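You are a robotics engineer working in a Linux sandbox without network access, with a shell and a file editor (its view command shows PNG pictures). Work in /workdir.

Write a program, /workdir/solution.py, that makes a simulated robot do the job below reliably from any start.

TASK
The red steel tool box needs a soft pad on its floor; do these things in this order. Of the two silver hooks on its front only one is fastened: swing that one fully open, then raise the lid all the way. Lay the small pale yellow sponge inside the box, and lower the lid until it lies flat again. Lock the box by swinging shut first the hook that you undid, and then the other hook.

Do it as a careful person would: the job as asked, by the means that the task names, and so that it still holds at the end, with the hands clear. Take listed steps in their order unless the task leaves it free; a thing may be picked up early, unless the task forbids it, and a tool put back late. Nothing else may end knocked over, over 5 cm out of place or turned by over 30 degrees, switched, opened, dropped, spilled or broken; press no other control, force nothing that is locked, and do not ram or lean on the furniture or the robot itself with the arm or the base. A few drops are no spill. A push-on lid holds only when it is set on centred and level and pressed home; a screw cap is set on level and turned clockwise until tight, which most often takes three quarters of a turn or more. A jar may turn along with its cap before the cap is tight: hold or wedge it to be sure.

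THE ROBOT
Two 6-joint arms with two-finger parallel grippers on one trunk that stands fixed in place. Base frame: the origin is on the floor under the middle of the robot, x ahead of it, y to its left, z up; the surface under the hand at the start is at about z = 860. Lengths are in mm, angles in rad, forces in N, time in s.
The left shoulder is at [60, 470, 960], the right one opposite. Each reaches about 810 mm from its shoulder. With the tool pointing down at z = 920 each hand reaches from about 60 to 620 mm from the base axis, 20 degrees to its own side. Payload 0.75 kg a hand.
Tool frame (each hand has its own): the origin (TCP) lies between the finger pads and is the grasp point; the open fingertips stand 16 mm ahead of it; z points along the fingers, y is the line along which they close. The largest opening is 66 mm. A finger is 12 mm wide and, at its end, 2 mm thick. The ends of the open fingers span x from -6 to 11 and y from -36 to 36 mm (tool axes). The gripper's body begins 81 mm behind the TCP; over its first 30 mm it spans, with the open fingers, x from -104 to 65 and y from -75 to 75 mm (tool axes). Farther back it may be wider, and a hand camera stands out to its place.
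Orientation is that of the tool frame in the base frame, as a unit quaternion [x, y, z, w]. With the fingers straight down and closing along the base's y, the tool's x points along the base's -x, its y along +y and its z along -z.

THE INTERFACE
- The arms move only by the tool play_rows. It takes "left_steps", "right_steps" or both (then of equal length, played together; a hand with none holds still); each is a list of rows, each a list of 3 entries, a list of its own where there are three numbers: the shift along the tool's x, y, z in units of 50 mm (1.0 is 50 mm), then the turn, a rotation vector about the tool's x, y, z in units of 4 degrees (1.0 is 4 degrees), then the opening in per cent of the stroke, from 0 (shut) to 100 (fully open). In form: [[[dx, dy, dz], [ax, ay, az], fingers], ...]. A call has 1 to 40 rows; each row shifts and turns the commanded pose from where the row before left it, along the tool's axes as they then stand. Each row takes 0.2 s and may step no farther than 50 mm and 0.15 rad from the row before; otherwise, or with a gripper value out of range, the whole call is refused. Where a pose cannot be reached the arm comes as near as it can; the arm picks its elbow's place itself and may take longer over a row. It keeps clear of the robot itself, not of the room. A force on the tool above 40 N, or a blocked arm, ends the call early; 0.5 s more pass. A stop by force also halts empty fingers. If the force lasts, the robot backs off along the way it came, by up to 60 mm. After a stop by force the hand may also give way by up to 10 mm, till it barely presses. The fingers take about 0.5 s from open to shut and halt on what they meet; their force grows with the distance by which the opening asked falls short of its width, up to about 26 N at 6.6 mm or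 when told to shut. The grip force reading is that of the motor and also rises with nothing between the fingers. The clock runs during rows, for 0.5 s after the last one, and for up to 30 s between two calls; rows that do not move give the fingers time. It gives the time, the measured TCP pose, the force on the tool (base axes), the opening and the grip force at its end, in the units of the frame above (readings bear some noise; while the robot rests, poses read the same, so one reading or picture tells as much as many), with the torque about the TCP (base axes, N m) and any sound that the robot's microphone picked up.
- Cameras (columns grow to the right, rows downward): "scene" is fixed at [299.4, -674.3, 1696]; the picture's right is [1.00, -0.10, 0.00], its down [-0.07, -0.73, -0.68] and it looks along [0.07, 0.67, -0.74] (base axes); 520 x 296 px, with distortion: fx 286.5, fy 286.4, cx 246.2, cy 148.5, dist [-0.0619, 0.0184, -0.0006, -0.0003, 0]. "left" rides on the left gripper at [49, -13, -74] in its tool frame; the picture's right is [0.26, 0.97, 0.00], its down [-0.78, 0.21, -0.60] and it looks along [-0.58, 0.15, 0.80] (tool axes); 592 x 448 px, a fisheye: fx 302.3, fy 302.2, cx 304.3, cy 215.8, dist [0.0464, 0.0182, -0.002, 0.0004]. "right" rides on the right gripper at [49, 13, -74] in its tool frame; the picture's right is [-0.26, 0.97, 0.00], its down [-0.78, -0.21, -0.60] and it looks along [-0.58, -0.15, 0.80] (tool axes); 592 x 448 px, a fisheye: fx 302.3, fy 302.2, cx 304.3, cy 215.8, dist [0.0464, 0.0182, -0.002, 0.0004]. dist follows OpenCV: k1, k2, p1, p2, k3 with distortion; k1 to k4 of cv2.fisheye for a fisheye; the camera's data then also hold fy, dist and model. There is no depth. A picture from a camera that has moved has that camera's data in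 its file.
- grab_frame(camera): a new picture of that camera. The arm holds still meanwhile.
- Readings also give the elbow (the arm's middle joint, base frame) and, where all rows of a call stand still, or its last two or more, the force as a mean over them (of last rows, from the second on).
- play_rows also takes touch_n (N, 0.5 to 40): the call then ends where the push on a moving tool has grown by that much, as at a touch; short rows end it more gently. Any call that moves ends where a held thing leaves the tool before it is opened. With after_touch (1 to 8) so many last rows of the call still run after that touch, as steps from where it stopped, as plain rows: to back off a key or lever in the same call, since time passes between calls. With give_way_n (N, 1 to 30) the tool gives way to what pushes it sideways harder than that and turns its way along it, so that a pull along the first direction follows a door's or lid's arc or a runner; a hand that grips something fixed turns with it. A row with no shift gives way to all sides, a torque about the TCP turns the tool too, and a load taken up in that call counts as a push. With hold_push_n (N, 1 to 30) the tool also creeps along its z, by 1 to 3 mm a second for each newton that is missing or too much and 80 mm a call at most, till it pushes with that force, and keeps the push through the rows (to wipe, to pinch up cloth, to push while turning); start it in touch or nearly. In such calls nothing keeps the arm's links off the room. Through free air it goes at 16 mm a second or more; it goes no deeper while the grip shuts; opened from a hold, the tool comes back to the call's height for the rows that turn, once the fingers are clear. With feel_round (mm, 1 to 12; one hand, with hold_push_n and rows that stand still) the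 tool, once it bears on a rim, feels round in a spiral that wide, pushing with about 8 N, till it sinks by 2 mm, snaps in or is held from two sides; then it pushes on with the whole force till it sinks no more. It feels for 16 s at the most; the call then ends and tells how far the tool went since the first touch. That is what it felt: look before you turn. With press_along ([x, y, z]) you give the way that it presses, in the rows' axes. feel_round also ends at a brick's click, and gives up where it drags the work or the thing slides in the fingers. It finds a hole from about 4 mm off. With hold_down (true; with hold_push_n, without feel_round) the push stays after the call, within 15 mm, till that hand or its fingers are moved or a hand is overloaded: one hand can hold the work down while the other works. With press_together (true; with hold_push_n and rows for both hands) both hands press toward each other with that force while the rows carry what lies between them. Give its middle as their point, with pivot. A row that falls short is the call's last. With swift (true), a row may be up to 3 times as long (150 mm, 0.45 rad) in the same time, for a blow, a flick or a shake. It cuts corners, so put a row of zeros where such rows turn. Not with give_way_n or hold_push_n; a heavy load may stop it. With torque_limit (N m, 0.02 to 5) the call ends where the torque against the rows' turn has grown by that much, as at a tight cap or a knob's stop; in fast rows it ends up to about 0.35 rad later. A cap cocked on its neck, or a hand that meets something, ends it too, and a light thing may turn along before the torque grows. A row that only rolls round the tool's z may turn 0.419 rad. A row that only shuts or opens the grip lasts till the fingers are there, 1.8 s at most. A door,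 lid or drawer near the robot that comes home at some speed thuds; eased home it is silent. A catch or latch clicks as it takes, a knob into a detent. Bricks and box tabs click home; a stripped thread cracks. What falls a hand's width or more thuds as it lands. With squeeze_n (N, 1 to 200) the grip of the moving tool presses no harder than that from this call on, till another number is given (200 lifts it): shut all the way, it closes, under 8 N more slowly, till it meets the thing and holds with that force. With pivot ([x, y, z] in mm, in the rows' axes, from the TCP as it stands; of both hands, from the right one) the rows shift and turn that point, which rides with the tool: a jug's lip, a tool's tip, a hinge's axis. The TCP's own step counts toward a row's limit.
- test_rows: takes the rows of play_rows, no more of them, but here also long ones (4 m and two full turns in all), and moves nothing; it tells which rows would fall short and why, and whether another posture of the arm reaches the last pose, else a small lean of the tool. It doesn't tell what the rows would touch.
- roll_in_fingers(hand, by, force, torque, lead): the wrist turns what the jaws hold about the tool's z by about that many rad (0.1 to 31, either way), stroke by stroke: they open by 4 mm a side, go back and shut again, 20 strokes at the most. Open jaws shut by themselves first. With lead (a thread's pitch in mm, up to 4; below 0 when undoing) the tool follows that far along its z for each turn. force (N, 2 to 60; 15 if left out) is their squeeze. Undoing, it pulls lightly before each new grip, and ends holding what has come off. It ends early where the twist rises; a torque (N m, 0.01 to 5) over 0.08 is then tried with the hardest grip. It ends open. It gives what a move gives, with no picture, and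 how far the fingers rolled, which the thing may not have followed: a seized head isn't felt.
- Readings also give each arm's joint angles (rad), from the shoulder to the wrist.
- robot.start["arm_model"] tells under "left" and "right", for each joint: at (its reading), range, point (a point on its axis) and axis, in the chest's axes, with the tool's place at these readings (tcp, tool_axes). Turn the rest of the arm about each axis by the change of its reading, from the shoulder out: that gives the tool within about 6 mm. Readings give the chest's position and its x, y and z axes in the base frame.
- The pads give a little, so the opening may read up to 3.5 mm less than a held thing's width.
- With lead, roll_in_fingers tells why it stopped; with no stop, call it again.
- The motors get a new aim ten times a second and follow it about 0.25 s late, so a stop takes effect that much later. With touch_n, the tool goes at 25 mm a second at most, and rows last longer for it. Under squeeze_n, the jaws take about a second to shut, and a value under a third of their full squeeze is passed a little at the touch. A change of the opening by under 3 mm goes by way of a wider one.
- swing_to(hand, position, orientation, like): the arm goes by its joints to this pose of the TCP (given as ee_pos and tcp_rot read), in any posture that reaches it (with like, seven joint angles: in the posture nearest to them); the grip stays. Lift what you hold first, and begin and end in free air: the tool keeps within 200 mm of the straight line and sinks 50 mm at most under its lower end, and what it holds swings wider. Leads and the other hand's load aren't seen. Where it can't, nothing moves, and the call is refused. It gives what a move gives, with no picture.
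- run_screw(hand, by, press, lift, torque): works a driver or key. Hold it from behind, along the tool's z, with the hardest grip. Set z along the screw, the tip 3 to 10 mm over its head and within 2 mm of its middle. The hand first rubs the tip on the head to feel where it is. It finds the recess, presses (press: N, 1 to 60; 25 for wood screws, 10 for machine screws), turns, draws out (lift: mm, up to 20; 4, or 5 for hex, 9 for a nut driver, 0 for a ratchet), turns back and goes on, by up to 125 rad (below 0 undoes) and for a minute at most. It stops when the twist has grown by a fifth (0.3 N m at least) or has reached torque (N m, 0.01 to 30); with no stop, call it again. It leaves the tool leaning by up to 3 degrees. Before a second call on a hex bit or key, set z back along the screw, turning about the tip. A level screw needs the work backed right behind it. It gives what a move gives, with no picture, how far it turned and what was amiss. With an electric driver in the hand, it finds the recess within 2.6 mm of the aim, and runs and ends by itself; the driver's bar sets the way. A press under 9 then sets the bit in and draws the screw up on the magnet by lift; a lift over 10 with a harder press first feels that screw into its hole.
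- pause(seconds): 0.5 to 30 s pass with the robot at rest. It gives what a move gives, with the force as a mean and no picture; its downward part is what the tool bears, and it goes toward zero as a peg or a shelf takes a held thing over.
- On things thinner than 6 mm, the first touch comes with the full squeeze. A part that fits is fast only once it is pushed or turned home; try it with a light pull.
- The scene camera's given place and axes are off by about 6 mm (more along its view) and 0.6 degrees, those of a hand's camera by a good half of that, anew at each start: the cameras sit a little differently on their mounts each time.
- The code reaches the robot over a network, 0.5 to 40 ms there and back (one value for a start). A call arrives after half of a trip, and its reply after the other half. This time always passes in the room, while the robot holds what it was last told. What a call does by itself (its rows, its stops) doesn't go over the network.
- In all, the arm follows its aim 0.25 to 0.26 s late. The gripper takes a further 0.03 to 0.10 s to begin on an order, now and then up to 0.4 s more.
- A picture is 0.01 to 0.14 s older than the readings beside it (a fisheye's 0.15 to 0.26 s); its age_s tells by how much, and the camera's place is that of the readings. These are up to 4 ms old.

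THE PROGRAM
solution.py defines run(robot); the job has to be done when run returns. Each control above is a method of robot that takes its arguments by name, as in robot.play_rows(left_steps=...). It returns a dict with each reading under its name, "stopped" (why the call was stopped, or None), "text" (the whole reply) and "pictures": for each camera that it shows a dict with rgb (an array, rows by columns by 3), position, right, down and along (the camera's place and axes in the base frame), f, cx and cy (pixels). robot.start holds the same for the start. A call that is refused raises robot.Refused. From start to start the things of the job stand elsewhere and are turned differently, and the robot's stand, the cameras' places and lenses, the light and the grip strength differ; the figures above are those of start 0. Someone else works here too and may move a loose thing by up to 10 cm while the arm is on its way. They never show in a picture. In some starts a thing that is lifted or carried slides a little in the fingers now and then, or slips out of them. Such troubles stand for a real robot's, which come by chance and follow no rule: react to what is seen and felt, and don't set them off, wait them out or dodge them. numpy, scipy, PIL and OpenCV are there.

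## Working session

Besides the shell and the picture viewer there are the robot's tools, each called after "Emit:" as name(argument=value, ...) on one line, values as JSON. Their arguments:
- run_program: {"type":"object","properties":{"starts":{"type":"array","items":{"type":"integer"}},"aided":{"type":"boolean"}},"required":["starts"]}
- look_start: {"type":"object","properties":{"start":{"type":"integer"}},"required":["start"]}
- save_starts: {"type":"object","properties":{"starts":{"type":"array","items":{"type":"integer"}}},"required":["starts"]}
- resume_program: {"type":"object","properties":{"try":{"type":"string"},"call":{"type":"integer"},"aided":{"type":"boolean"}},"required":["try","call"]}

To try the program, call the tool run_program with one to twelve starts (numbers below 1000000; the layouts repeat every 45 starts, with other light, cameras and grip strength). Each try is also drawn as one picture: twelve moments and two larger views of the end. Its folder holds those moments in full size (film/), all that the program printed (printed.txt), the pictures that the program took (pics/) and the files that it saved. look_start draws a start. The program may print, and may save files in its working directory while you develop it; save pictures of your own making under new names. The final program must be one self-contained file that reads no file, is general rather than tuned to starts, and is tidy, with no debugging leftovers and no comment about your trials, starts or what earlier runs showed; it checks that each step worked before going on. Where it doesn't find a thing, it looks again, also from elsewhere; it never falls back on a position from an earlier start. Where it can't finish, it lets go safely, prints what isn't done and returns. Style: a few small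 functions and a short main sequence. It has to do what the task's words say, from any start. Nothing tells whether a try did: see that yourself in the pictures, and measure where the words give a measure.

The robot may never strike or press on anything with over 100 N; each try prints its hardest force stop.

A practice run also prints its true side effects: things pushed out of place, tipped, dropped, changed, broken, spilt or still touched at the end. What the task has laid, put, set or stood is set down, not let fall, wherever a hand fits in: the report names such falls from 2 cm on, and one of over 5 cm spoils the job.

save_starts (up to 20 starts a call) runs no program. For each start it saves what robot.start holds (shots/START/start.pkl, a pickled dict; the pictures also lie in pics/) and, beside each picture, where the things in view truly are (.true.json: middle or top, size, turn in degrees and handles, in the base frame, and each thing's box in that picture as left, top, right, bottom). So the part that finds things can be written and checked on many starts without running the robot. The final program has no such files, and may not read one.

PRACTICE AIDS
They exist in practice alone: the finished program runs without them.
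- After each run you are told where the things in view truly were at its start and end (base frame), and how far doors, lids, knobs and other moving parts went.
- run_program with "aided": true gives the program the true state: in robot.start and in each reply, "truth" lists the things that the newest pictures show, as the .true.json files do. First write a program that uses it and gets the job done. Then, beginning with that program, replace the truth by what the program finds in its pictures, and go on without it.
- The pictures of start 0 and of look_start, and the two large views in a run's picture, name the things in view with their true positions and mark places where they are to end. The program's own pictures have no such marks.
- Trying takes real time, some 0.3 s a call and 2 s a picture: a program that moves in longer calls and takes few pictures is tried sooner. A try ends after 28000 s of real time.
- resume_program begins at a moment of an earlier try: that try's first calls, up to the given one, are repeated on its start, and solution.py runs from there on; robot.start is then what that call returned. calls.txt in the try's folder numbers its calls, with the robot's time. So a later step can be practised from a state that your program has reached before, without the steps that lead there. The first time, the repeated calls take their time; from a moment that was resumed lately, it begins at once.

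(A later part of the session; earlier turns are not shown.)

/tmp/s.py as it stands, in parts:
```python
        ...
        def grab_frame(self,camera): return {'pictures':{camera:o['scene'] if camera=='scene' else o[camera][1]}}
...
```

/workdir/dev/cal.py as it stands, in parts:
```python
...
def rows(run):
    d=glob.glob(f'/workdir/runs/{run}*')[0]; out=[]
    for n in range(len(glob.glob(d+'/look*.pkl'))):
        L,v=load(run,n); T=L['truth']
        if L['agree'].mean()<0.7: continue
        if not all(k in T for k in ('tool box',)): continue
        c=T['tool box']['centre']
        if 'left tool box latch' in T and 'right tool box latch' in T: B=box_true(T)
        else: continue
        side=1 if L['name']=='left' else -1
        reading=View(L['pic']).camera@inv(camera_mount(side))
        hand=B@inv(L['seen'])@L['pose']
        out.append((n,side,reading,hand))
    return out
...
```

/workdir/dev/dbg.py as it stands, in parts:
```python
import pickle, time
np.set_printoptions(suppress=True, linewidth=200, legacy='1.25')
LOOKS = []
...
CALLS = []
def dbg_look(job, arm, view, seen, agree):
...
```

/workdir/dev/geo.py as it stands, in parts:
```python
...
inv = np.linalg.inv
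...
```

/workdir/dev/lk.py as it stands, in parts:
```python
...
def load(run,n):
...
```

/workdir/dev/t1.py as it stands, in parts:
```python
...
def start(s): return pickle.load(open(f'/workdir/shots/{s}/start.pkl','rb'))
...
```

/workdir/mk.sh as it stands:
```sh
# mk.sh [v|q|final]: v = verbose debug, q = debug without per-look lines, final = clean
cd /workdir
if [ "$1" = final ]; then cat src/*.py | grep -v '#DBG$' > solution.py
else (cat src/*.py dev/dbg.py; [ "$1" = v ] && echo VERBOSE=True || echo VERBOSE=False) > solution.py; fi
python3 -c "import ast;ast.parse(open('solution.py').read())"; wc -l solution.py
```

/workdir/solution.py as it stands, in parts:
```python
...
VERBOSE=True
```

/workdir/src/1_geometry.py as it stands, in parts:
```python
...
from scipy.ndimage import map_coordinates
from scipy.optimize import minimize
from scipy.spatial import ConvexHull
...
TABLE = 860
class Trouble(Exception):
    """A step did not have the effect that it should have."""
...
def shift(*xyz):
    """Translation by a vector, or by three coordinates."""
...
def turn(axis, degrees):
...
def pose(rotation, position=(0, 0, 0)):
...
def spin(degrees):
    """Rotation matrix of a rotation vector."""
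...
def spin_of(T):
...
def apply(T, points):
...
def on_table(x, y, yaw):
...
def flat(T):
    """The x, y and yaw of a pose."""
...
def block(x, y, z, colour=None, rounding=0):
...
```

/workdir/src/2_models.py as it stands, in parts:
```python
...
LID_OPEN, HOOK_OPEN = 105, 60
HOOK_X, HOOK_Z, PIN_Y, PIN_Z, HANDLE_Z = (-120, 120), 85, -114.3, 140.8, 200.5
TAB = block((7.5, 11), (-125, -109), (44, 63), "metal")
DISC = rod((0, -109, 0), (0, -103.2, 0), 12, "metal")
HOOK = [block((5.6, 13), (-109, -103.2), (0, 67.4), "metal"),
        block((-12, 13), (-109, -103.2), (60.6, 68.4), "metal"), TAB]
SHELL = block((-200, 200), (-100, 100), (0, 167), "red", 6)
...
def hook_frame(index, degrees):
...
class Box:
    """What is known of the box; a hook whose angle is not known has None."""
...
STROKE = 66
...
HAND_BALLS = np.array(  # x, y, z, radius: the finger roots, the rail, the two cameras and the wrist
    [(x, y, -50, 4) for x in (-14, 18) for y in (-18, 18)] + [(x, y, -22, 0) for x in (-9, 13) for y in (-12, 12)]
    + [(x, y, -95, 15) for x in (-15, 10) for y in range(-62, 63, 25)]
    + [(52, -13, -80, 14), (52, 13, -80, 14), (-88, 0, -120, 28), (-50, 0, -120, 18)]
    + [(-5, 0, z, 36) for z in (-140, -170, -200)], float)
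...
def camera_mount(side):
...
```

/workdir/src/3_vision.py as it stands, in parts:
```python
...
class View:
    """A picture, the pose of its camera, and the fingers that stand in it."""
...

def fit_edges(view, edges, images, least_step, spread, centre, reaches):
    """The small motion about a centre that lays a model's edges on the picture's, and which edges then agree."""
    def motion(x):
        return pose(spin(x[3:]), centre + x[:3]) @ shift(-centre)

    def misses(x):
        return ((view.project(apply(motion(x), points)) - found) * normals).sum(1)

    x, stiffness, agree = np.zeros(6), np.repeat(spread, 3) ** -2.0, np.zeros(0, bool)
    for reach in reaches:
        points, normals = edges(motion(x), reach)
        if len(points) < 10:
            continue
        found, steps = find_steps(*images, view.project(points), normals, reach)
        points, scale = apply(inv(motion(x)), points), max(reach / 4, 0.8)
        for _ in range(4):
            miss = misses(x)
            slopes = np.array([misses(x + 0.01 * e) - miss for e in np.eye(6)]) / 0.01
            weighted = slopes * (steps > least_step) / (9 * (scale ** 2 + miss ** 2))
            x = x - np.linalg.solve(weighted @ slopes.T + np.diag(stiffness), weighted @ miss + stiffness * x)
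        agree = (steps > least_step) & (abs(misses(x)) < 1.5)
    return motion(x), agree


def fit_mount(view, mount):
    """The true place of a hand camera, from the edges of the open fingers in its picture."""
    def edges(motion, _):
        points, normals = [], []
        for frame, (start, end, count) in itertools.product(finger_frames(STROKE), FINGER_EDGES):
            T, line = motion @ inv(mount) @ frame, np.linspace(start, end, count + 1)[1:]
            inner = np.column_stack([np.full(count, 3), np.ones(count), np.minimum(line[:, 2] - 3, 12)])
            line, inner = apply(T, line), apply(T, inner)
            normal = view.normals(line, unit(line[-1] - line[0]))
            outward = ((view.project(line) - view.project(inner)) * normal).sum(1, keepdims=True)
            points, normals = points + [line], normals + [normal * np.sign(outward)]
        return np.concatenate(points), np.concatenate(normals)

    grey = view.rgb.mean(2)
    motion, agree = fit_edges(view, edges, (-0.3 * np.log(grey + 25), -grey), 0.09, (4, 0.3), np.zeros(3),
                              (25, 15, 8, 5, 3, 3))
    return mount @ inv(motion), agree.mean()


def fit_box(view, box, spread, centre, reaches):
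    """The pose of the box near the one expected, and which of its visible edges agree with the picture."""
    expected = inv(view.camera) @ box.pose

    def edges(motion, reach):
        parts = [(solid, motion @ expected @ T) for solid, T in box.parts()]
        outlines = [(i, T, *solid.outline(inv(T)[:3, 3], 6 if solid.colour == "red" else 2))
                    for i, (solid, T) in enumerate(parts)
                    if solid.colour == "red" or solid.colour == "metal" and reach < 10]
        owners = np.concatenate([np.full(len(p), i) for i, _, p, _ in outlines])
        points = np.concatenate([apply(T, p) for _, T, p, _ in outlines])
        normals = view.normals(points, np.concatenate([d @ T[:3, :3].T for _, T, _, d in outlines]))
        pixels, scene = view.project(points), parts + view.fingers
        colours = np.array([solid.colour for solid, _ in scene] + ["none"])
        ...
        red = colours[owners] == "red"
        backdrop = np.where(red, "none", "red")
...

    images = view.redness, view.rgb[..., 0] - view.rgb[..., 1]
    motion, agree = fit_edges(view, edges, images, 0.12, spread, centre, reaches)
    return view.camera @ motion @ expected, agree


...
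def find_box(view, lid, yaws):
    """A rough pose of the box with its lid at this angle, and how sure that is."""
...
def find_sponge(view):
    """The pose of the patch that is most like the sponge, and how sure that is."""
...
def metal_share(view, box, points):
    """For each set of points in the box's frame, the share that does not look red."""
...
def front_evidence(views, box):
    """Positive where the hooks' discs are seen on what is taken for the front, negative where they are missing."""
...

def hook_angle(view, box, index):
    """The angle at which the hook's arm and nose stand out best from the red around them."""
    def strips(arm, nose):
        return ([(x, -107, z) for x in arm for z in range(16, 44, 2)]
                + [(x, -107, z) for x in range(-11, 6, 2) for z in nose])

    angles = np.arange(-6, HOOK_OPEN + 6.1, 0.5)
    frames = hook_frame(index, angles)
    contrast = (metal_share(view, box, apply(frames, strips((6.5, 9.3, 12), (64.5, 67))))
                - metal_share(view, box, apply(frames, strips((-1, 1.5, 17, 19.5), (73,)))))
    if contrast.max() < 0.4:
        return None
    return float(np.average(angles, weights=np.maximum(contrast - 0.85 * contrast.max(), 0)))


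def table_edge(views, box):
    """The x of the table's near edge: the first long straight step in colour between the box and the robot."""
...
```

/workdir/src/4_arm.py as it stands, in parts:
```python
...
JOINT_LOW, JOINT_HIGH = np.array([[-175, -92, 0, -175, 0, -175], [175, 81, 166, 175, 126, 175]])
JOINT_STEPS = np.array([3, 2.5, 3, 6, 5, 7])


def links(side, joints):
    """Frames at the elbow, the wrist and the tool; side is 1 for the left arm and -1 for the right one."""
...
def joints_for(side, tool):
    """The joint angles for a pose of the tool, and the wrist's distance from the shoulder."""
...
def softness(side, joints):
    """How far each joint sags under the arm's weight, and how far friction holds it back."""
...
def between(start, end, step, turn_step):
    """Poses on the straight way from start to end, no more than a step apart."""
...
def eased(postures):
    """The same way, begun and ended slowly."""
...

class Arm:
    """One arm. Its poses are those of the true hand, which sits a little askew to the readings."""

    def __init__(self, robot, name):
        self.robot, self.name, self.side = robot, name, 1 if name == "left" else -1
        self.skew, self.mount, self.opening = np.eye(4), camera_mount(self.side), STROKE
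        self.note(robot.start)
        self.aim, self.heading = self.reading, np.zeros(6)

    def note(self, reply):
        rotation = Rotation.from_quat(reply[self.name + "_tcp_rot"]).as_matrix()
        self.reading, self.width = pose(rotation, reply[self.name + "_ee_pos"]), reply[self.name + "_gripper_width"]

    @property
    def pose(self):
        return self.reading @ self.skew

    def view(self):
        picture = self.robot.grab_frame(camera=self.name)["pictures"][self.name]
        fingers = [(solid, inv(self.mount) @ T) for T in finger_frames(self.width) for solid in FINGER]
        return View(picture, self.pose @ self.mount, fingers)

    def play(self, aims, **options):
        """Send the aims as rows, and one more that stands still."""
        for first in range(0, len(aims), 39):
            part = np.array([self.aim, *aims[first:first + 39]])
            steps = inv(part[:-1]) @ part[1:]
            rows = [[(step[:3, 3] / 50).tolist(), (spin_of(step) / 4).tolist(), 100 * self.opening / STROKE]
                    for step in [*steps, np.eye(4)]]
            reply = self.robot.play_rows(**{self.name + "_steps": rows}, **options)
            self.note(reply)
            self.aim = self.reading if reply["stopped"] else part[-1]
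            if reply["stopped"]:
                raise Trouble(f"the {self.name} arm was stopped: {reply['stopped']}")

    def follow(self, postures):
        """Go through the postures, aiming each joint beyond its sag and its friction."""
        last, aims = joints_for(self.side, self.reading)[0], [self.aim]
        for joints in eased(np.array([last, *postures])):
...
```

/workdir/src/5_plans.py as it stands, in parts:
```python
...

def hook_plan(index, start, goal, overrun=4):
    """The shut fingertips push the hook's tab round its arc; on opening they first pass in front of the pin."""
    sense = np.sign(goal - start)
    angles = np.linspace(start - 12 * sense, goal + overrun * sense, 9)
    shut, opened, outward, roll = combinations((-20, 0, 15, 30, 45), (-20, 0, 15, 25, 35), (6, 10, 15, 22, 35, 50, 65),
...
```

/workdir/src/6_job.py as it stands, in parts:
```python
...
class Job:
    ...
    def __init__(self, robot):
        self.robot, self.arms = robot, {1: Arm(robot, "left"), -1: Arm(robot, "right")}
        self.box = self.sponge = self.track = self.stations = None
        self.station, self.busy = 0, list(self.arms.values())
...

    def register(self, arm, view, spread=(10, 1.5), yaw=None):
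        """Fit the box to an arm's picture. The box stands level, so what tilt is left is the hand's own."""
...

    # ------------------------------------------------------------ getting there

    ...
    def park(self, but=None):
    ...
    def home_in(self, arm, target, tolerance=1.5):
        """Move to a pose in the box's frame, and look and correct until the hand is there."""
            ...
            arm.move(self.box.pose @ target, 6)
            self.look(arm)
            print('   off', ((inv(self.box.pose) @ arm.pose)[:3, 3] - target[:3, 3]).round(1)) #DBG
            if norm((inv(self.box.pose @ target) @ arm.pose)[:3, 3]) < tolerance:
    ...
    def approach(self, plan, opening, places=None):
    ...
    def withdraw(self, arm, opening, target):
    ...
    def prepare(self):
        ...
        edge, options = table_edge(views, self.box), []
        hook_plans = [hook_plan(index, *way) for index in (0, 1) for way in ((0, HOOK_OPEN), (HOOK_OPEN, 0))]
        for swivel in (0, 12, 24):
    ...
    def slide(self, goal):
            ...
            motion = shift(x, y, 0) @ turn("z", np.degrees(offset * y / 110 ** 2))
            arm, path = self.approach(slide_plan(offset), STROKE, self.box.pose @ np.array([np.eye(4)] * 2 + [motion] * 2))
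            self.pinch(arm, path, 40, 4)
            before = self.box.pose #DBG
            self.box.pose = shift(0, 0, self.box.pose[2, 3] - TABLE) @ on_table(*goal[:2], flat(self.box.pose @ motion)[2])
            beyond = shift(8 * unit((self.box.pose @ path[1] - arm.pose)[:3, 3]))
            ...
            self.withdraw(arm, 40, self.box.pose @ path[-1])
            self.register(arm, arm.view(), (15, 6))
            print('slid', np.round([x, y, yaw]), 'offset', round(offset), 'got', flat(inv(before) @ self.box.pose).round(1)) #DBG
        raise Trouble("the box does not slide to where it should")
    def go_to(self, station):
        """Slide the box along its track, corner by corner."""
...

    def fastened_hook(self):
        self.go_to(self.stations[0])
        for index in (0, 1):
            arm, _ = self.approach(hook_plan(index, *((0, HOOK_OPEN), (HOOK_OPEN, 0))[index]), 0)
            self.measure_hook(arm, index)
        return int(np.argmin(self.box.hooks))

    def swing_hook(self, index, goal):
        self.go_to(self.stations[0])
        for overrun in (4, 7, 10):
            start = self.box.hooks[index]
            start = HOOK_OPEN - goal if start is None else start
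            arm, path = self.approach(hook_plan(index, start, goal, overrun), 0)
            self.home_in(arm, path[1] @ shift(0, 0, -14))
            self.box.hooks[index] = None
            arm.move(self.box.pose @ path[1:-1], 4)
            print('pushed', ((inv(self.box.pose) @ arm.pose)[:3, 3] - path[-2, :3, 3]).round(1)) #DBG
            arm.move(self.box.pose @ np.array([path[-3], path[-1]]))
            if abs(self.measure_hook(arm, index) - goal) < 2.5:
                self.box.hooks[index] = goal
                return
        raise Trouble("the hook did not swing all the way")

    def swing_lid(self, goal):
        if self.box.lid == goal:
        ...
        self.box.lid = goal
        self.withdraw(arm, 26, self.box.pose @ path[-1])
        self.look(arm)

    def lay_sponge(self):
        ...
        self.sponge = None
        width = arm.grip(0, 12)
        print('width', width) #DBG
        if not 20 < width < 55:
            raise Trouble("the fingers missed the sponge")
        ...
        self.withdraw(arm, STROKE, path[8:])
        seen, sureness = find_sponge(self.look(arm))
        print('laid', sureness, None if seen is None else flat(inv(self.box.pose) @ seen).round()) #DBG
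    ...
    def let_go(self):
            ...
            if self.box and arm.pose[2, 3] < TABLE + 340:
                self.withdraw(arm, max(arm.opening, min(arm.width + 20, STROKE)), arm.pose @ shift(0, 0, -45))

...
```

```bash
cd /workdir && sed -i 's/        out.append((n,side,reading,hand))/        if norm((hand-reading)[:3,3])>100: hand=B@turn("z",180)@inv(L["seen"])@L["pose"]\n        out.append((n,side,reading,hand))/' dev/cal.py && cat > /tmp/a.py <<'EOF'
exec(open('/workdir/dev/cal.py').read().split("if __name__=='__main__':\n  R")[0])
R=rows('011')
for side in (1,-1):
    S=[r for r in R if r[1]==side]
    Q=np.array([joints_for(side,r[2])[0] for r in S]);H=np.array([r[3] for r in S])
    SG=np.array([softness(side,q)[0] for q in Q])
    for name,n,mod in [('off',6,lambda x:links(side,Q+x[:6])[2]),('off+base',9,lambda x:shift(x[6:9])@links(side,Q+x[:6])[2]),
        ('off+base+flex',12,lambda x:shift(x[6:9])@links(side,Q+x[:6]+SG*np.array([0,x[9],x[10],x[11],0,0]))[2]),
        ('off+base+tool',15,lambda x:shift(x[6:9])@links(side,Q+x[:6])[2]@pose(spin(x[9:12]),x[12:15]))]:
        def res(x):
            P=mod(x)
            return np.r_[((P-H)[:,:3,3]/2).ravel(),(spin_of(inv(P)@H)/0.5).ravel(),x/5]
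        f=least_squares(res,np.zeros(n),loss='soft_l1');r=res(f.x)[:-n];k=len(S)*3
        print(side,name,f.x.round(2),'rms mm',np.sqrt(((r[:k]*2).reshape(-1,3)**2).mean(0)),'deg',np.sqrt(((r[k:]*.5).reshape(-1,3)**2).mean(0)))
EOF
python3 /tmp/a.py
```

```text
1 off [-0.33  0.64 -0.69 -2.75 -0.27 -1.05] rms mm [3.41 3.35 2.04] deg [0.89 0.83 0.21]
1 off+base [  1.     1.08  -1.38  -2.3   -0.6    0.15 -10.84   1.38  -1.73] rms mm [1.44 1.34 1.52] deg [0.44 0.73 0.17]
1 off+base+flex [  1.07   1.09   0.83  -2.47  -0.69   0.16 -11.68   1.4   -1.72   0.05  -6.84  -1.35] rms mm [1.57 1.35 1.32] deg [0.36 0.52 0.14]
1 off+base+tool [ 0.86  0.9  -1.37 -2.75 -0.75  0.02 -8.74  2.59 -2.34 -0.49 -0.71  0.02 -0.04 -0.44 -0.54] rms mm [1.44 1.27 1.18] deg [0.39 0.36 0.15]
-1 off [-1.7  -0.92  0.9   4.27  0.42 -1.07] rms mm [2.81 2.27 2.71] deg [0.65 0.29 0.11]
-1 off+base [-1.05 -0.57  0.27  4.33  0.64 -0.45  1.67 -3.68 -2.03] rms mm [2.59 1.18 2.65] deg [0.39 0.31 0.19]
-1 off+base+flex [-1.08 -0.46  0.28  4.3   0.54 -0.42  0.61 -4.41 -2.21  0.19 -0.27 -3.41] rms mm [2.48 1.23 2.6 ] deg [0.41 0.17 0.06]
-1 off+base+tool [-1.92 -0.32  0.37  3.82  0.35 -0.68 -2.76 -1.38 -1.38 -1.03 -0.19 -0.68  0.18 -0.08 -0.5 ] rms mm [2.58 1.11 2.64] deg [0.29 0.19 0.07]
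```

```bash
cd /workdir && python3 - <<'EOF'
import re
p='src/3_vision.py'; s=open(p).read()
s=s.replace("weighted = slopes * (steps > least_step) / (9 * (scale ** 2 + miss ** 2))","weighted = slopes * (steps > least_step) / (NOISE * scale ** POW * (1 + (miss / scale) ** 2))")
s=s.replace("def fit_edges(","NOISE, POW = 9, 2\ndef fit_edges(")
open(p,'w').write(s)
p='src/2_models.py'; s=open(p).read()
s=s.replace('''TAB = block((7.5, 11), (-125, -109), (44, 63), "metal")
''','').replace('''HOOK = [block((5.6, 13), (-109, -103.2), (0, 67.4), "metal"),
        block((-12, 13), (-109, -103.2), (60.6, 68.4), "metal"), TAB]''','''HOOK = [block((5.6, 13), (-109, -103.2), (0, 67.4), "unknown"), block((-12, 13), (-109, -103.2), (60.6, 68.4), "unknown"),
        block((7.5, 11), (-125, -109), (44, 63), "unknown")]''')
open(p,'w').write(s)
EOF
nproc
cat > dev/basin.py <<'EOF'
import os; os.environ['OMP_NUM_THREADS']='1'; os.environ['OPENBLAS_NUM_THREADS']='1'
exec(open('/workdir/dev/lk.py').read().split("if __name__")[0])
import multiprocessing as mp, time
cv2.setNumThreads(1)
def one(a):
    global NOISE,POW
    run,n,cfgs=a
    L,v=load(run,n); T=L['truth']; hooks=[T.get(k+' tool box latch',{}).get('now') for k in ('left','right')]
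    c=inv(L['mount'])[:3,3]; NOISE,POW=1,1
    ref=L['seen']
    for _ in range(3): ref,ag=fit_box(v,Box(ref,L['lid'],hooks),(10,2),c,(8,5,3,3))
    tcp=L['pose'][:3,3]; rng=np.random.default_rng(n); out=[]
    P=[shift(tcp+rng.normal(0,10,3))@pose(spin(rng.normal(0,2,3)))@shift(-tcp)@ref for _ in range(6)]
    for cfg in cfgs:
        NOISE,POW,spread,reaches=cfg; o=[]
        for p in P:
            s,a2=fit_box(v,Box(p,L['lid'],hooks),spread,c,reaches)
            o.append(np.r_[apply(inv(s),[tcp])[0]-apply(inv(ref),[tcp])[0],a2.mean()])
        out.append(o)
    return n,ag.sum(),ag.mean(),apply(inv(ref),[tcp])[0]-apply(inv(L['seen']),[tcp])[0],np.array(out)
if __name__=='__main__':
    cfgs=eval(sys.argv[3]); t=time.time()
    with mp.Pool() as P: R=P.map(one,[(sys.argv[1],n,cfgs) for n in eval(sys.argv[2])],1)
    for n,k,m,d,o in R: print(n,k,round(m,2),d.round(1),'|',*[f'{(norm(x[:,:3],axis=1)>4).sum()}:{np.median(norm(x[:,:3],axis=1)):.1f}' for x in o])
    A=np.array([r[4] for r in R]); e=norm(A[...,:3],axis=-1)
    for i,c in enumerate(cfgs): print(c,'fail',(e[:,i]>4).mean().round(2),'undetected',((e[:,i]>4)&(A[:,i,:,3]>0.7)).mean().round(2),'median',np.median(e[:,i]).round(2))
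    print(time.time()-t)
EOF
python3 dev/basin.py 011 "[2,3,6,7,11,24,29,31,35,38,47,50,55,60,62,64]" "[(9,2,(10,1.5),(50,30,15,8,5,3,3)),(3,1,(10,1.5),(50,30,15,8,5,3,3)),(3,1,(10,2),(80,50,30,15,8,5,3,3)),(1,1,(10,2),(80,50,30,15,8,5,3,3))]"
```

```text
2
2 129 0.87 [ 3.3 -0.1  0.2] | 3:4.2 0:1.4 0:0.9 0:0.3
3 100 0.82 [ 0.8 -0.   0. ] | 1:1.1 0:0.9 0:0.6 0:0.2
6 131 0.86 [ 0.7 -0.   0. ] | 5:4.6 0:1.8 0:1.5 0:0.7
7 115 0.94 [ 0.1  1.9 -0.6] | 1:0.8 0:0.2 0:0.2 0:0.1
11 228 1.0 [ 0.2 -0.4  0.2] | 1:2.0 0:0.9 0:0.4 0:0.2
24 83 0.88 [-2.4  0.9  2. ] | 3:4.1 1:0.8 2:0.7 1:0.3
29 68 0.94 [-0.2  0.5 -0. ] | 4:12.7 2:0.9 2:0.7 1:0.6
31 70 0.92 [ 0.2 -0.3  0.1] | 4:4.6 0:0.4 0:0.2 0:0.1
35 68 0.94 [0.1 0.1 0. ] | 2:2.0 2:0.5 1:0.4 1:0.1
38 139 0.98 [ 0.2 -0.4  0.1] | 0:1.1 0:0.4 0:0.3 0:0.1
47 99 0.93 [-1.3  1.6 -0.4] | 3:3.3 0:0.3 0:0.2 0:0.1
50 129 0.95 [ 0. -0.  0.] | 1:0.8 0:0.4 0:0.2 0:0.1
55 100 0.96 [-1.3  1.4 -0.5] | 4:10.6 0:0.7 0:0.3 0:0.1
60 137 0.98 [1.1 1.9 0.1] | 1:1.5 0:0.7 0:0.4 0:0.2
62 83 0.89 [0.3 4.  0.4] | 3:9.2 3:8.0 2:2.4 3:2.5
64 65 0.92 [-1.5  1.2 -0.4] | 6:5.9 5:5.1 3:5.0 5:6.1
(9, 2, (10, 1.5), (50, 30, 15, 8, 5, 3, 3)) fail 0.44 undetected 0.23 median 2.62
(3, 1, (10, 1.5), (50, 30, 15, 8, 5, 3, 3)) fail 0.14 undetected 0.06 median 0.72
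(3, 1, (10, 2), (80, 50, 30, 15, 8, 5, 3, 3)) fail 0.1 undetected 0.03 median 0.45
(1, 1, (10, 2), (80, 50, 30, 15, 8, 5, 3, 3)) fail 0.11 undetected 0.06 median 0.16
26.311159372329712
```

```bash
cd /workdir && python3 dev/lk.py 011 60 62 64 3 6 29
```

```text
(no output)
```

View /tmp/a.png

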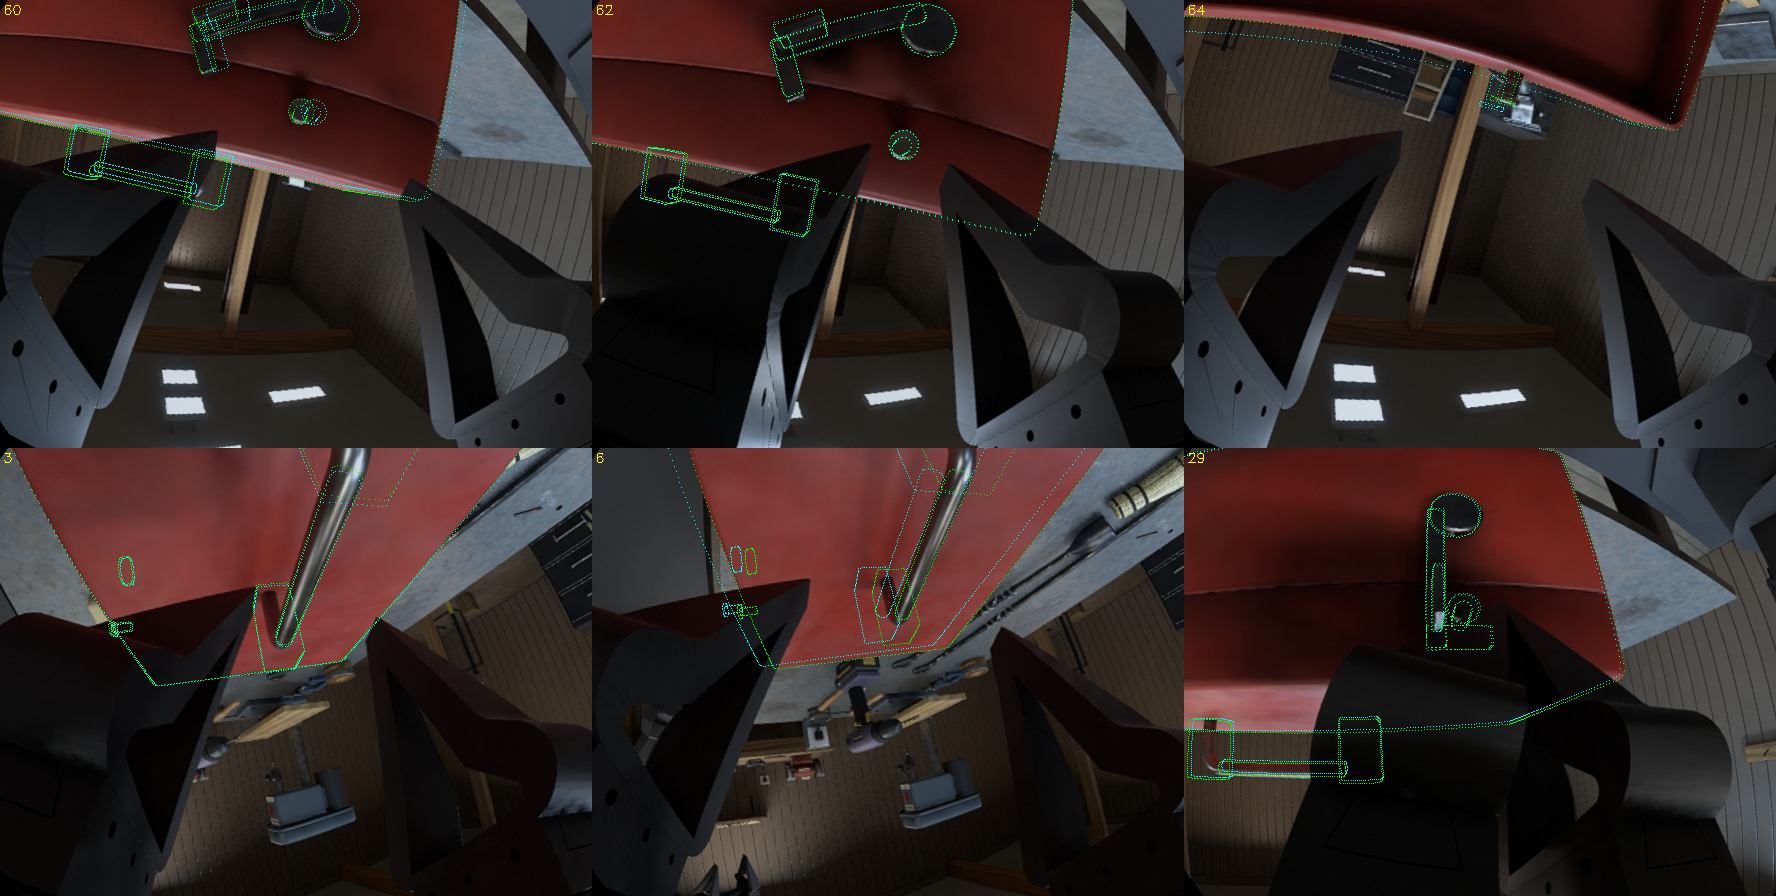

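```bash
cd /workdir
python3 - <<'EOF'
p='src/3_vision.py'; s=open(p).read()
s=s.replace("NOISE, POW = 9, 2\n","").replace("(NOISE * scale ** POW * (1 + (miss / scale) ** 2))","(2 * scale + 2 * miss ** 2 / scale)")
s=s.replace('''def fit_edges(view, edges, images, least_step, spread, centre, reaches):
    """The small motion about a centre that lays a model's edges on the picture's, and which edges then agree."""
    def motion(x):
        return pose(spin(x[3:]), centre + x[:3]) @ shift(-centre)
''','''def fit_edges(view, edges, images, least_step, frame, spread, reaches):
    """The motion that lays a model's edges on the picture's, and which edges then agree.

    The spread tells how far the model is likely to be shifted along the frame's axes and turned about them.
    """
    def motion(x):
        return frame @ pose(spin(x[3:]), x[:3]) @ inv(frame)
''')
s=s.replace("np.repeat(spread, 3) ** -2.0","np.array(spread) ** -2.0")
s=s.replace('''0.09, (4, 0.3), np.zeros(3),
                              (25, 15, 8, 5, 3, 3))''','''0.09,
                              np.eye(4), (3, 3, 3, 0.2, 0.2, 0.2), (25, 15, 8, 5, 3, 3))''')
s=s.replace("def fit_box(view, box, spread, centre, reaches):","def fit_box(view, box, frame, spread, reaches):")
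s=s.replace("fit_edges(view, edges, images, 0.12, spread, centre, reaches)","fit_edges(view, edges, images, 0.12, inv(view.camera) @ frame, spread, reaches)")
a=s.index('def hook_angle'); b=s.index('def table_edge')
s=s[:a]+'''def hook_angle(view, box, index):
    """The angle at which the face of the hook's arm stands out best from the red beside it."""
    def share(x, y):
        return metal_share(view, box, apply(hook_frame(index, angles), [(x, y, z) for z in range(16, 42)]))

    angles = np.arange(-8, HOOK_OPEN + 8.1, 0.5)
    contrast = sum(share(inside, -109) - np.minimum(share(beside, -109), share(beside, -103))
                   for inside, beside in ((6.6, 4.6), (12, 14), (9.3, 1), (9.3, 17.6))) / 4
    if contrast.max() < 0.5:
        return None
    return float(np.average(angles, weights=np.maximum(contrast - 0.9 * contrast.max(), 0)))


'''+s[b:]
open(p,'w').write(s)
EOF
cat > /tmp/a.py <<'EOF'
exec(open('/workdir/dev/lk.py').read().split("if __name__")[0])
for n,i in [(7,0),(13,0),(22,1),(24,1),(29,0),(38,0),(40,0),(41,0),(44,0),(46,0),(47,0),(50,0),(55,0),(58,0),(62,0)]:
    L,v=load('011',n); T=L['truth']; hooks=[None,None]
    b=Box(L['seen'],0,hooks)
    b.pose,ag=fit_box(v,b,L['pose'],(8,8,8,1.5,1.5,1.5),(15,8,5,3,3))
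    print(n,ag.sum(),len(ag),hook_angle(v,b,i),T[('left','right')[i]+' tool box latch']['now'])
for s in (0,1,2,3,13,20):
    st=start(s)
    print(s,[(m[:3,3].round(1),round(q,2)) for m,q in [fit_mount(View(st['pictures'][n]),camera_mount(sd)) for n,sd in (('left',1),('right',-1))]])
EOF
python3 /tmp/a.py
```

```text
7 115 136 0.45208926342679967 0.0
13 116 126 0.741522397471032 0.0
22 82 105 60.26241083493805 60.0
24 84 103 60.33380361600194 60.0
29 66 86 0.7880062918638985 0.0
38 138 151 58.941874970359606 60.0
40 107 121 63.35779301128864 60.0
41 99 114 64.91708915471413 60.0
44 146 174 52.74689874766172 53.1
46 145 161 52.242367123747954 53.1
47 99 115 52.43701858127832 53.1
50 130 145 59.42644903373545 60.0
55 100 114 65.33565713086968 60.0
58 141 166 56.264334315094764 56.2
62 84 102 56.37558978655808 56.2
0 [(array([ 48.9, -14.3, -76.2]), np.float64(1.0)), (array([ 48.1,  14.9, -75.6]), np.float64(0.91))]
1 [(array([ 50.6,  -9.9, -78.3]), np.float64(0.98)), (array([ 49.9,  12.6, -72. ]), np.float64(0.91))]
2 [(array([ 49.2, -13.6, -76.5]), np.float64(0.89)), (array([ 48.2,  12.8, -79.3]), np.float64(0.97))]
3 [(array([ 53.7, -13.3, -79.6]), np.float64(0.95)), (array([ 46.6,  16.6, -72.5]), np.float64(0.97))]
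13 [(array([ 47.6, -14.9, -72.9]), np.float64(0.98)), (array([ 52. ,  11.7, -73.7]), np.float64(0.97))]
20 [(array([ 41.5, -17. , -69.6]), np.float64(1.0)), (array([ 48.1,  13.2, -73.1]), np.float64(0.81))]
```

```bash
cd /workdir && python3 - <<'EOF'
p='src/1_geometry.py'; s=open(p).read()
s=s.replace("import minimize","import least_squares, minimize"); open(p,'w').write(s)

p='src/4_arm.py'; s=open(p).read()
s=s.replace('''JOINT_STEPS = np.array([3, 2.5, 3, 6, 5, 7])
''','''JOINT_STEPS = np.array([3, 2.5, 3, 6, 5, 7])
ERROR_SPREAD = np.array([1, 1, 1, 3, 2, 2, 8, 8, 4])
''')
a=s.index('class Arm:'); b=s.index('    def view(self)')
s=s[:a]+'''class Arm:
    """One arm. Its joints and its stand are a little off from the readings; pictures teach it by how much."""

    def __init__(self, robot, name):
        self.robot, self.name, self.side = robot, name, 1 if name == "left" else -1
        self.errors, self.sightings = np.zeros(9), []
        self.mount, self.opening = camera_mount(self.side), STROKE
        self.note(robot.start)
        self.aim, self.heading = None, np.zeros(6)

    def note(self, reply):
        rotation = Rotation.from_quat(reply[self.name + "_tcp_rot"]).as_matrix()
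        self.joints = joints_for(self.side, pose(rotation, reply[self.name + "_ee_pos"]))[0]
        self.width = reply[self.name + "_gripper_width"]

    def true_pose(self, joints, errors):
        return shift(errors[6:]) @ links(self.side, joints + errors[:6])[2]

    def postures(self, poses):
        """The joint readings with which the hand is truly at these poses."""
        return joints_for(self.side, shift(-self.errors[6:]) @ poses)[0] - self.errors[:6]

    @property
    def pose(self):
        return self.true_pose(self.joints, self.errors)

    def learn(self, seen):
        """Choose the errors that put the hand where it is seen now, and near where it was seen in other postures."""
        def misses(errors):
            gaps = inv(poses) @ self.true_pose(joints, errors)
            return np.append(weights * np.hstack([gaps[:, :3, 3] / 3, spin_of(gaps) / 0.5]), errors / ERROR_SPREAD)

        self.sightings = [s for s in self.sightings if abs(s[0] - self.joints).max() > 12] + [(self.joints, seen)]
        joints, poses = map(np.array, zip(*self.sightings))
        weights = np.c_[[1] * (len(poses) - 1) + [20]]
        self.errors = least_squares(misses, self.errors).x

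'''+s[b:]
a=s.index('    def play(self'); 
s=s[:a]+'''    def take_aim(self):
        """Make the commanded pose a known one, since rows count from it."""
        if self.aim is None:
            self.heading = np.zeros(6)
            self.aim = links(self.side, self.joints - softness(self.side, self.joints)[0])[2]
            self.note(self.robot.swing_to(hand=self.name, position=self.aim[:3, 3].tolist(),
                                          orientation=Rotation.from_matrix(self.aim[:3, :3]).as_quat().tolist()))
        return self.aim

    def play(self, aims, **options):
        """Send the aims as rows, and one more that stands still."""
        for first in range(0, len(aims), 39):
            part = np.array([self.aim, *aims[first:first + 39]])
            steps = inv(part[:-1]) @ part[1:]
            rows = [[(step[:3, 3] / 50).tolist(), (spin_of(step) / 4).tolist(), 100 * self.opening / STROKE]
                    for step in [*steps, np.eye(4)]]
            reply = self.robot.play_rows(**{self.name + "_steps": rows}, **options)
            self.note(reply)
            self.aim = None if reply["stopped"] else part[-1]
            if reply["stopped"]:
                raise Trouble(f"the {self.name} arm was stopped: {reply['stopped']}")

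    def follow(self, postures):
        """Go through the postures, aiming each joint beyond its sag and its friction."""
        aims, last = [self.take_aim()], self.joints
        start = self.joints #DBG
        for joints in eased(np.array([last, *postures])):
            self.heading, last = np.clip(self.heading + (joints - last) / 0.08, -1, 1), joints
            sag, friction = softness(self.side, joints)
            aim = links(self.side, np.clip(joints - sag + friction * self.heading, JOINT_LOW, JOINT_HIGH))[2]
            aims += list(between(aims[-1], aim, 45, 8))
        self.play(aims[1:])
        dbg_follow(self, start, joints) #DBG

    def move(self, poses, step=8):
        """Go through the poses in straight lines, by a step a row."""
        poses = np.concatenate([[self.pose], np.reshape(poses, (-1, 4, 4))])
        way = np.concatenate([between(a, b, step, min(step / 3, 4)) for a, b in zip(poses, poses[1:])])
        self.follow(self.postures(way))

    def travel(self, goal, height):
        """Go to a pose by the joints, with the shoulder drawn back so that the hand passes above a height."""
        ends = self.joints, self.postures(goal)
        raised = np.linspace(*ends, 12)[:, None] - np.arange(0, 60, 2)[:, None] * np.eye(6)[1]
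        lowest = apply(links(self.side, raised)[2], [*HAND_BALLS[:, :3], (0, 0, 0)])[..., 2].min(-1) - 20
        route = [ends[0], *raised[np.arange(12), np.minimum(lowest, height).argmax(1)], ends[1]]
        self.follow(np.concatenate([np.linspace(a, b, int(abs((b - a) / JOINT_STEPS).max()) + 2)[1:]
                                    for a, b in zip(route, route[1:])]))

    def grip(self, opening, force=200):
        if opening != self.opening:
            self.opening = opening
            self.play([self.take_aim()] * (8 if force < 200 else 2), squeeze_n=force)
        return self.width


'''
open(p,'w').write(s)

p='src/5_plans.py'; s=open(p).read()
s=s.replace('''def hook_plan(index, start, goal, overrun=4):''','''def hook_plan(index, goal, overrun=4):''')
s=s.replace('''    sense = np.sign(goal - start)
    angles = np.linspace(start - 12 * sense,''','''    sense = 1 if goal == HOOK_OPEN else -1
    angles = np.linspace(HOOK_OPEN - goal - 12 * sense,''')
open(p,'w').write(s)

p='src/6_job.py'; s=open(p).read()
a=s.index('    def register('); b=s.index('    # ------------------------------------------------------------ getting there')
s=s[:a]+'''    def scene_view(self):
        return View(self.robot.grab_frame(camera="scene")["pictures"]["scene"], self.scene_camera)

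    def follow_box(self):
        """Note where the scene camera shows the box now, unless an arm hides it."""
        view = self.scene_view()
        seen, agree = fit_box(view, self.box, self.box.pose, (10, 10, 0.5, 0.1, 0.1, 3), (12, 8, 5, 3, 3))
        dbg_scene(self, view, seen, agree) #DBG
        if agree.sum() > 70:
            self.box.pose = on_table(*flat(seen))

    def look(self, arm, doubt=1):
        """Learn from a hand's picture where that hand is; the doubt scales how far off it may be."""
        view = arm.view()
        seen, agree = fit_box(view, self.box, arm.pose, doubt * np.repeat([3, 0.5], 3),
                              (70, 40, 20, 10, 5, 3, 3)[0 if doubt > 1 else 2:])
        dbg_look(self, arm, view, seen, agree) #DBG
        if agree.sum() < 35 or agree.mean() < 0.55:
            raise Trouble(f"the {arm.name} camera does not show the box where it was expected")
        arm.learn(self.box.pose @ inv(seen) @ arm.pose)
        view.camera = arm.pose @ arm.mount
        return view

    def survey(self):
        """Find the box, its lid and the sponge anew with all three cameras."""
        self.park()
        scene, first = self.scene_view(), self.box is None
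        lids, yaws = ([0], (0, 60, 120)) if first else ([0, LID_OPEN], [flat(self.box.pose)[2]])
        place, fill, lid = max(((*find_box(scene, lid, yaws), lid) for lid in lids), key=lambda m: m[1])
        if fill < 0.6:
            raise Trouble("the box was not found")
        box = Box(place, lid, [None, None] if first else self.box.hooks)
        seen, agree = fit_box(scene, box, place, (15, 15, 6, 0.6, 0.6, 5) if first else (15, 15, 1, 0.1, 0.1, 5),
                              (15, 8, 5, 3, 3))
        print('survey', round(fill, 2), lid, flat(seen).round(1), agree.mean().round(2)) #DBG
        if agree.sum() < 70:
            raise Trouble("the box was not seen clearly")
        self.box, box.pose = box, on_table(*flat(seen))
        self.scene_camera = scene.camera = box.pose @ inv(seen) @ scene.camera
        views = [scene] + [self.look(arm, 5) for arm in self.arms.values()]
        turned = Box(box.pose @ turn("z", 180), 0, box.hooks)
        if first: print('front', front_evidence(views[1:], box), front_evidence(views[1:], turned)) #DBG
        if first and front_evidence(views[1:], turned) > front_evidence(views[1:], box):
            self.box = turned
        sponge, sureness = max(map(find_sponge, views), key=lambda m: m[1])
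        self.sponge = sponge if sureness > 0.65 else None
        print('sponge', round(sureness, 2), None if sponge is None else flat(sponge).round()) #DBG
        return views

    def measure_hook(self, view, index):
        self.box.hooks[index] = hook_angle(view, self.box, index)
        print('hook', index, self.box.hooks[index]) #DBG
        if self.box.hooks[index] is None:
            raise Trouble("a hook could not be made out")
        return self.box.hooks[index]

'''+s[b:]
s=s.replace("self.box = self.sponge = self.track = self.stations = None","self.scene_camera = self.box = self.sponge = self.track = self.stations = None")
s=s.replace('''        self.look(arm)
        return arm, path''','''        self.follow_box()
        return arm, path, self.look(arm, 3)''')
s=s.replace("hook_plans = [hook_plan(index, *way) for index in (0, 1) for way in ((0, HOOK_OPEN), (HOOK_OPEN, 0))]","hook_plans = [hook_plan(index, goal) for index in (0, 1) for goal in (0, HOOK_OPEN)]")
s=s.replace("arm, path = self.approach(","arm, path, _ = self.approach(")
s=s.replace("            self.register(arm, arm.view(), (15, 6))\n","            self.follow_box()\n")
s=s.replace("self.box.pose = shift(0, 0, self.box.pose[2, 3] - TABLE) @ on_table(","self.box.pose = on_table(")
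a=s.index('    def fastened_hook'); b=s.index('    def swing_lid')
s=s[:a]+'''    def fastened_hook(self):
        self.go_to(self.stations[0])
        _, _, view = self.approach(hook_plan(0, HOOK_OPEN), 0)
        return int(self.measure_hook(view, 0) > HOOK_OPEN / 3)

    def swing_hook(self, index, goal):
        self.go_to(self.stations[0])
        for overrun in (4, 7, 10):
            arm, path, _ = self.approach(hook_plan(index, goal, overrun), 0)
            self.home_in(arm, path[1] @ shift(0, 0, -14))
            self.box.hooks[index] = None
            arm.move(self.box.pose @ path[1:-1], 4)
            print('pushed', ((inv(self.box.pose) @ arm.pose)[:3, 3] - path[-2, :3, 3]).round(1)) #DBG
            arm.move(self.box.pose @ np.array([path[-3], path[-1]]))
            self.follow_box()
            if abs(self.measure_hook(self.look(arm, 2), index) - goal) < 2.5:
                self.box.hooks[index] = goal
                return
        raise Trouble("the hook did not swing all the way")

'''+s[b:]
s=s.replace('''        self.withdraw(arm, 26, self.box.pose @ path[-1])
        self.look(arm)''','''        self.withdraw(arm, 26, self.box.pose @ path[-1])
        self.follow_box()
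        self.look(arm, 3)''')
s=s.replace("arm.grip(0, 12)","arm.grip(0, 5)").replace("if not 20 < width < 55:","if not 8 < width < 55:")
s=s.replace("find_sponge(self.look(arm))","find_sponge(self.look(arm, 3))")
s=s.replace("min(arm.width + 20, STROKE)","min(arm.width + 30, STROKE)")
open(p,'w').write(s)

p='dev/dbg.py'; s=open(p).read()
s+='''
FOLLOWS = []
def dbg_follow(arm, start, want):
    FOLLOWS.append(dict(side=arm.side, start=start, want=want, heading=arm.heading.copy(), aim=joints_for(arm.side, arm.aim)[0], got=arm.joints, clock=CALLS[-1][0], rows=CALLS[-1][2], force=CALLS[-1][3], errors=arm.errors))
    with open('follows.pkl', 'wb') as f: pickle.dump(FOLLOWS, f)
SCENES = []
def dbg_scene(job, view, seen, agree):
    tr = {t['name']: t for t in job.robot.last.get('truth', [])}
    SCENES.append(0)
    with open(f'scene{len(SCENES):03d}.pkl', 'wb') as f: pickle.dump(dict(camera=view.camera, fingers=[], prior=job.box.pose, seen=seen, lid=job.box.lid, hooks=list(job.box.hooks), pic=view.picture, truth=tr, agree=agree), f)
    if VERBOSE or agree.sum() < 110: print(f'  scene{len(SCENES)} {agree.sum()}/{len(agree)}', flat(inv(job.box.pose) @ seen).round(1), (flat(seen)[:2] - tr['tool box']['centre'][:2]).round(1) if 'tool box' in tr else '')
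'''
s=s.replace("np.set_printoptions(","import builtins\ndef print(*a):\n    builtins.print(*[round(float(x), 2) if isinstance(x, float) else x for x in a])\nnp.set_printoptions(")
open(p,'w').write(s)
EOF
bash mk.sh v
```

```text
1070 solution.py
```

Emit:
run_program(starts=[13], aided=true)

```text
start 13: the program ran to its end; ended at 432 s after 170 calls; force stops 0; side effects: toolbox was pushed out of place; picture: runs/012_start13/film.png
truly, at the start (base frame, mm): left tool box latch middle [321.0, 235.0, 974.0], turned to 0.0 degrees (shut 0.0, open 60.0); tool box lid middle [454.0, 151.0, 1017.0], turned to -0.0 degrees (shut 0.0, open 105.0); waxing sponge middle [350.0, -170.0, 874.0]; tool box middle [456.0, 151.0, 922.0], turned -75.0 degrees; right tool box latch middle [387.0, -19.0, 955.0], turned to 60.0 degrees (shut 0.0, open 60.0); drill direction switch middle [509.0, -429.0, 1024.0], slid to 5.0 (shut -5.0, open 5.0); cordless drill middle [514.0, -429.0, 998.0], turned 82.0 degrees; drill trigger middle [517.0, -407.0, 1015.0], slid to -0.0 (shut 0.0, open 8.0); drill chuck middle [528.0, -331.0, 1058.0], turned to 0.0 degrees (shut 0.0, open 360.0); drill battery middle [514.0, -424.0, 884.0], turned 82.0 degrees; drill battery release latch middle [522.0, -368.0, 886.0], turned to -0.0 degrees (shut 0.0, open 14.0); ball-peen hammer middle [532.0, -698.0, 873.0], turned 86.0 degrees
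truly, at the end (base frame, mm): left tool box latch middle [202.0, 144.0, 955.0], turned to 60.0 degrees (shut 0.0, open 60.0); tool box lid middle [488.0, 160.0, 1070.0], turned to 105.0 degrees (shut 0.0, open 105.0); waxing sponge middle [323.0, 124.0, 878.0]; tool box middle [337.0, 99.0, 922.0], turned -68.0 degrees; right tool box latch middle [291.0, -79.0, 955.0], turned to 60.0 degrees (shut 0.0, open 60.0); drill chuck middle [528.0, -331.0, 1058.0], turned to 0.0 degrees (shut 0.0, open 360.0); drill direction switch middle [509.0, -429.0, 1024.0], slid to 5.0 (shut -5.0, open 5.0); drill trigger middle [517.0, -407.0, 1015.0], slid to -0.0 (shut 0.0, open 8.0); cordless drill middle [514.0, -429.0, 998.0], turned 82.0 degrees
truly, parts that move: left tool box latch turns from 0 (shut) to 60 (open) degrees: 0 at the start, 0 to 60 on the way, 60 at the end; tool box lid turns from 0 (shut) to 105 (open) degrees: -0 at the start, -0 to 105 on the way, 105 at the end; right tool box latch turns from 0 (shut) to 60 (open) degrees: 60 at the start, 60 to 60 on the way, 60 at the end; drill direction switch slides from -5 (shut) to 5 (open) mm: 5 at the start, 5 to 5 on the way, 5 at the end; drill trigger slides from 0 (shut) to 8 (open) mm: -0 at the start, -0 to -0 on the way, -0 at the end; drill chuck turns from 0 (shut) to 360 (open) degrees: 0 at the start, 0 to 0 on the way, 0 at the end; drill battery release latch turns from 0 (shut) to 14 (open) degrees: -0 at the start, -0 to -0 on the way, -0 at the end
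[ 0.1 -0.2 -0. ] [-7.1  0.9]
  look30 l 138/141 [-1.5  0.5 -0.8] [ 0.5 -0.1  0.1] left=60.0 lid=-0.0 right=60.0
  look31 l 83/91 [-0.3  0.4  0.7] [ 0.2  0.4 -0. ] left=60.0 lid=-0.0 right=60.0
   off [1.2 1.  0.4]
  look32 l 73/81 [-0.4  0.7 -0.5] [ 0.1 -0.  -0.2] left=60.0 lid=-0.0 right=60.0
   off [-1.2  0.9 -1.2]
  look33 l 81/92 [ 0.2 -0.1  0.3] [ 0.1  0.1 -0.1] left=60.0 lid=-0.0 right=60.0
   off [ 1.7 -0.   1.4]
pinch 11.8 [1.2 1.2 0.1]
carried 11.9 [-0.1  2.1  0.4]
  scene15 361/393 [-0.2  0.2 -0.1] [-8.   1.2]
  look34 l 66/70 [ 2.   1.7 -0.8] [-0.3 -0.7  0.3] left=60.0 lid=105.0 right=60.0
== lay_sponge ()
plan -1 0.21 520.0 [-0.58  0.11 -0.81] [-0.5   0.3  -0.81]
sponge 0.75 [  -5.   -4. -179.]
width 40.0
carried 35.3 [1.7 0.7 5.7]
  look35 r 198/206 [  2.    6.7 -10.1] [1.3 0.7 0.7] left=60.0 lid=105.0 right=60.0
laid 0 None
lay_sponge: the sponge is not seen in the box
survey 0.98 105 [330.8 100.7 -67.8] 0.92
  look36 l 363/375 [-3.1 -3.2  0.8] [-0.6  1.   0.2] left=60.0 lid=105.0 right=60.0
  look37 r 355/361 [0.9 3.1 1.5] [ 0.3 -0.1 -0.7] left=60.0 lid=105.0 right=60.0
sponge 0.85 [358.  54.  81.]
== lay_sponge ()
plan -1 0.44 523.0 [-0.5   0.31 -0.81] [-0.5   0.31 -0.81]
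sponge 0.79 [14.  3.  9.]
width 38.3
carried 38.3 [ 1.  -0.3 -2. ]
  look38 r 208/216 [ 0.3  4.2 -0.8] [-0.4 -0.  -0.1] left=60.0 lid=105.0 right=60.0
laid 0 None
lay_sponge: the sponge is not seen in the box
survey 0.98 105 [329.4  99.8 -68. ] 0.92
  look39 l 358/374 [-0.4 -1.6  0.3] [-0.2  0.1  0. ] left=60.0 lid=105.0 right=60.0
  look40 r 353/358 [ 1.1 -1.8  1.3] [ 0.2 -0.2 -0.2] left=60.0 lid=105.0 right=60.0
sponge 0.85 [347.  37.  74.]
== lay_sponge ()
plan 1 0.19 530.0 [ 0.32 -0.25 -0.91] [ 0.32 -0.25 -0.91]
sponge 0.82 [-13.  -5. -11.]
width 39.6
carried 36.7 [-1.2 -1.9  0.1]
  look41 l 109/109 [ 3.9 -3.2 -2.4] [ 0.  -1.  -0.2] left=60.0 lid=105.0 right=60.0
laid 0 None
lay_sponge: the sponge is not seen in the box
survey 0.98 105 [329.3  99.8 -68. ] 0.92
  look42 l 342/360 [-3.8  6.2  1. ] [0.2 0.2 0.6] left=60.0 lid=105.0 right=60.0
  look43 r 354/359 [-0.4 -2.3 -1.6] [ 0.2  0.  -0.1] left=60.0 lid=105.0 right=60.0
sponge 0.86 [328. 105.  83.]
== lay_sponge ()
plan 1 0.01 502.0 [ 0.18 -0.1  -0.98] [ 0.18 -0.1  -0.98]
sponge 0.88 [ 0.  1. -2.]
width 37.8
carried 37.8 [-1.5 -1.3 -0.4]
  look44 l 105/105 [ 2.2 -2.6 -0.3] [-0.2 -0.2 -0.2] left=60.0 lid=105.0 right=60.0
laid 0.28 [ 549. -410.   93.]
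lay_sponge: the sponge is not seen in the box
gave up at lay_sponge
```

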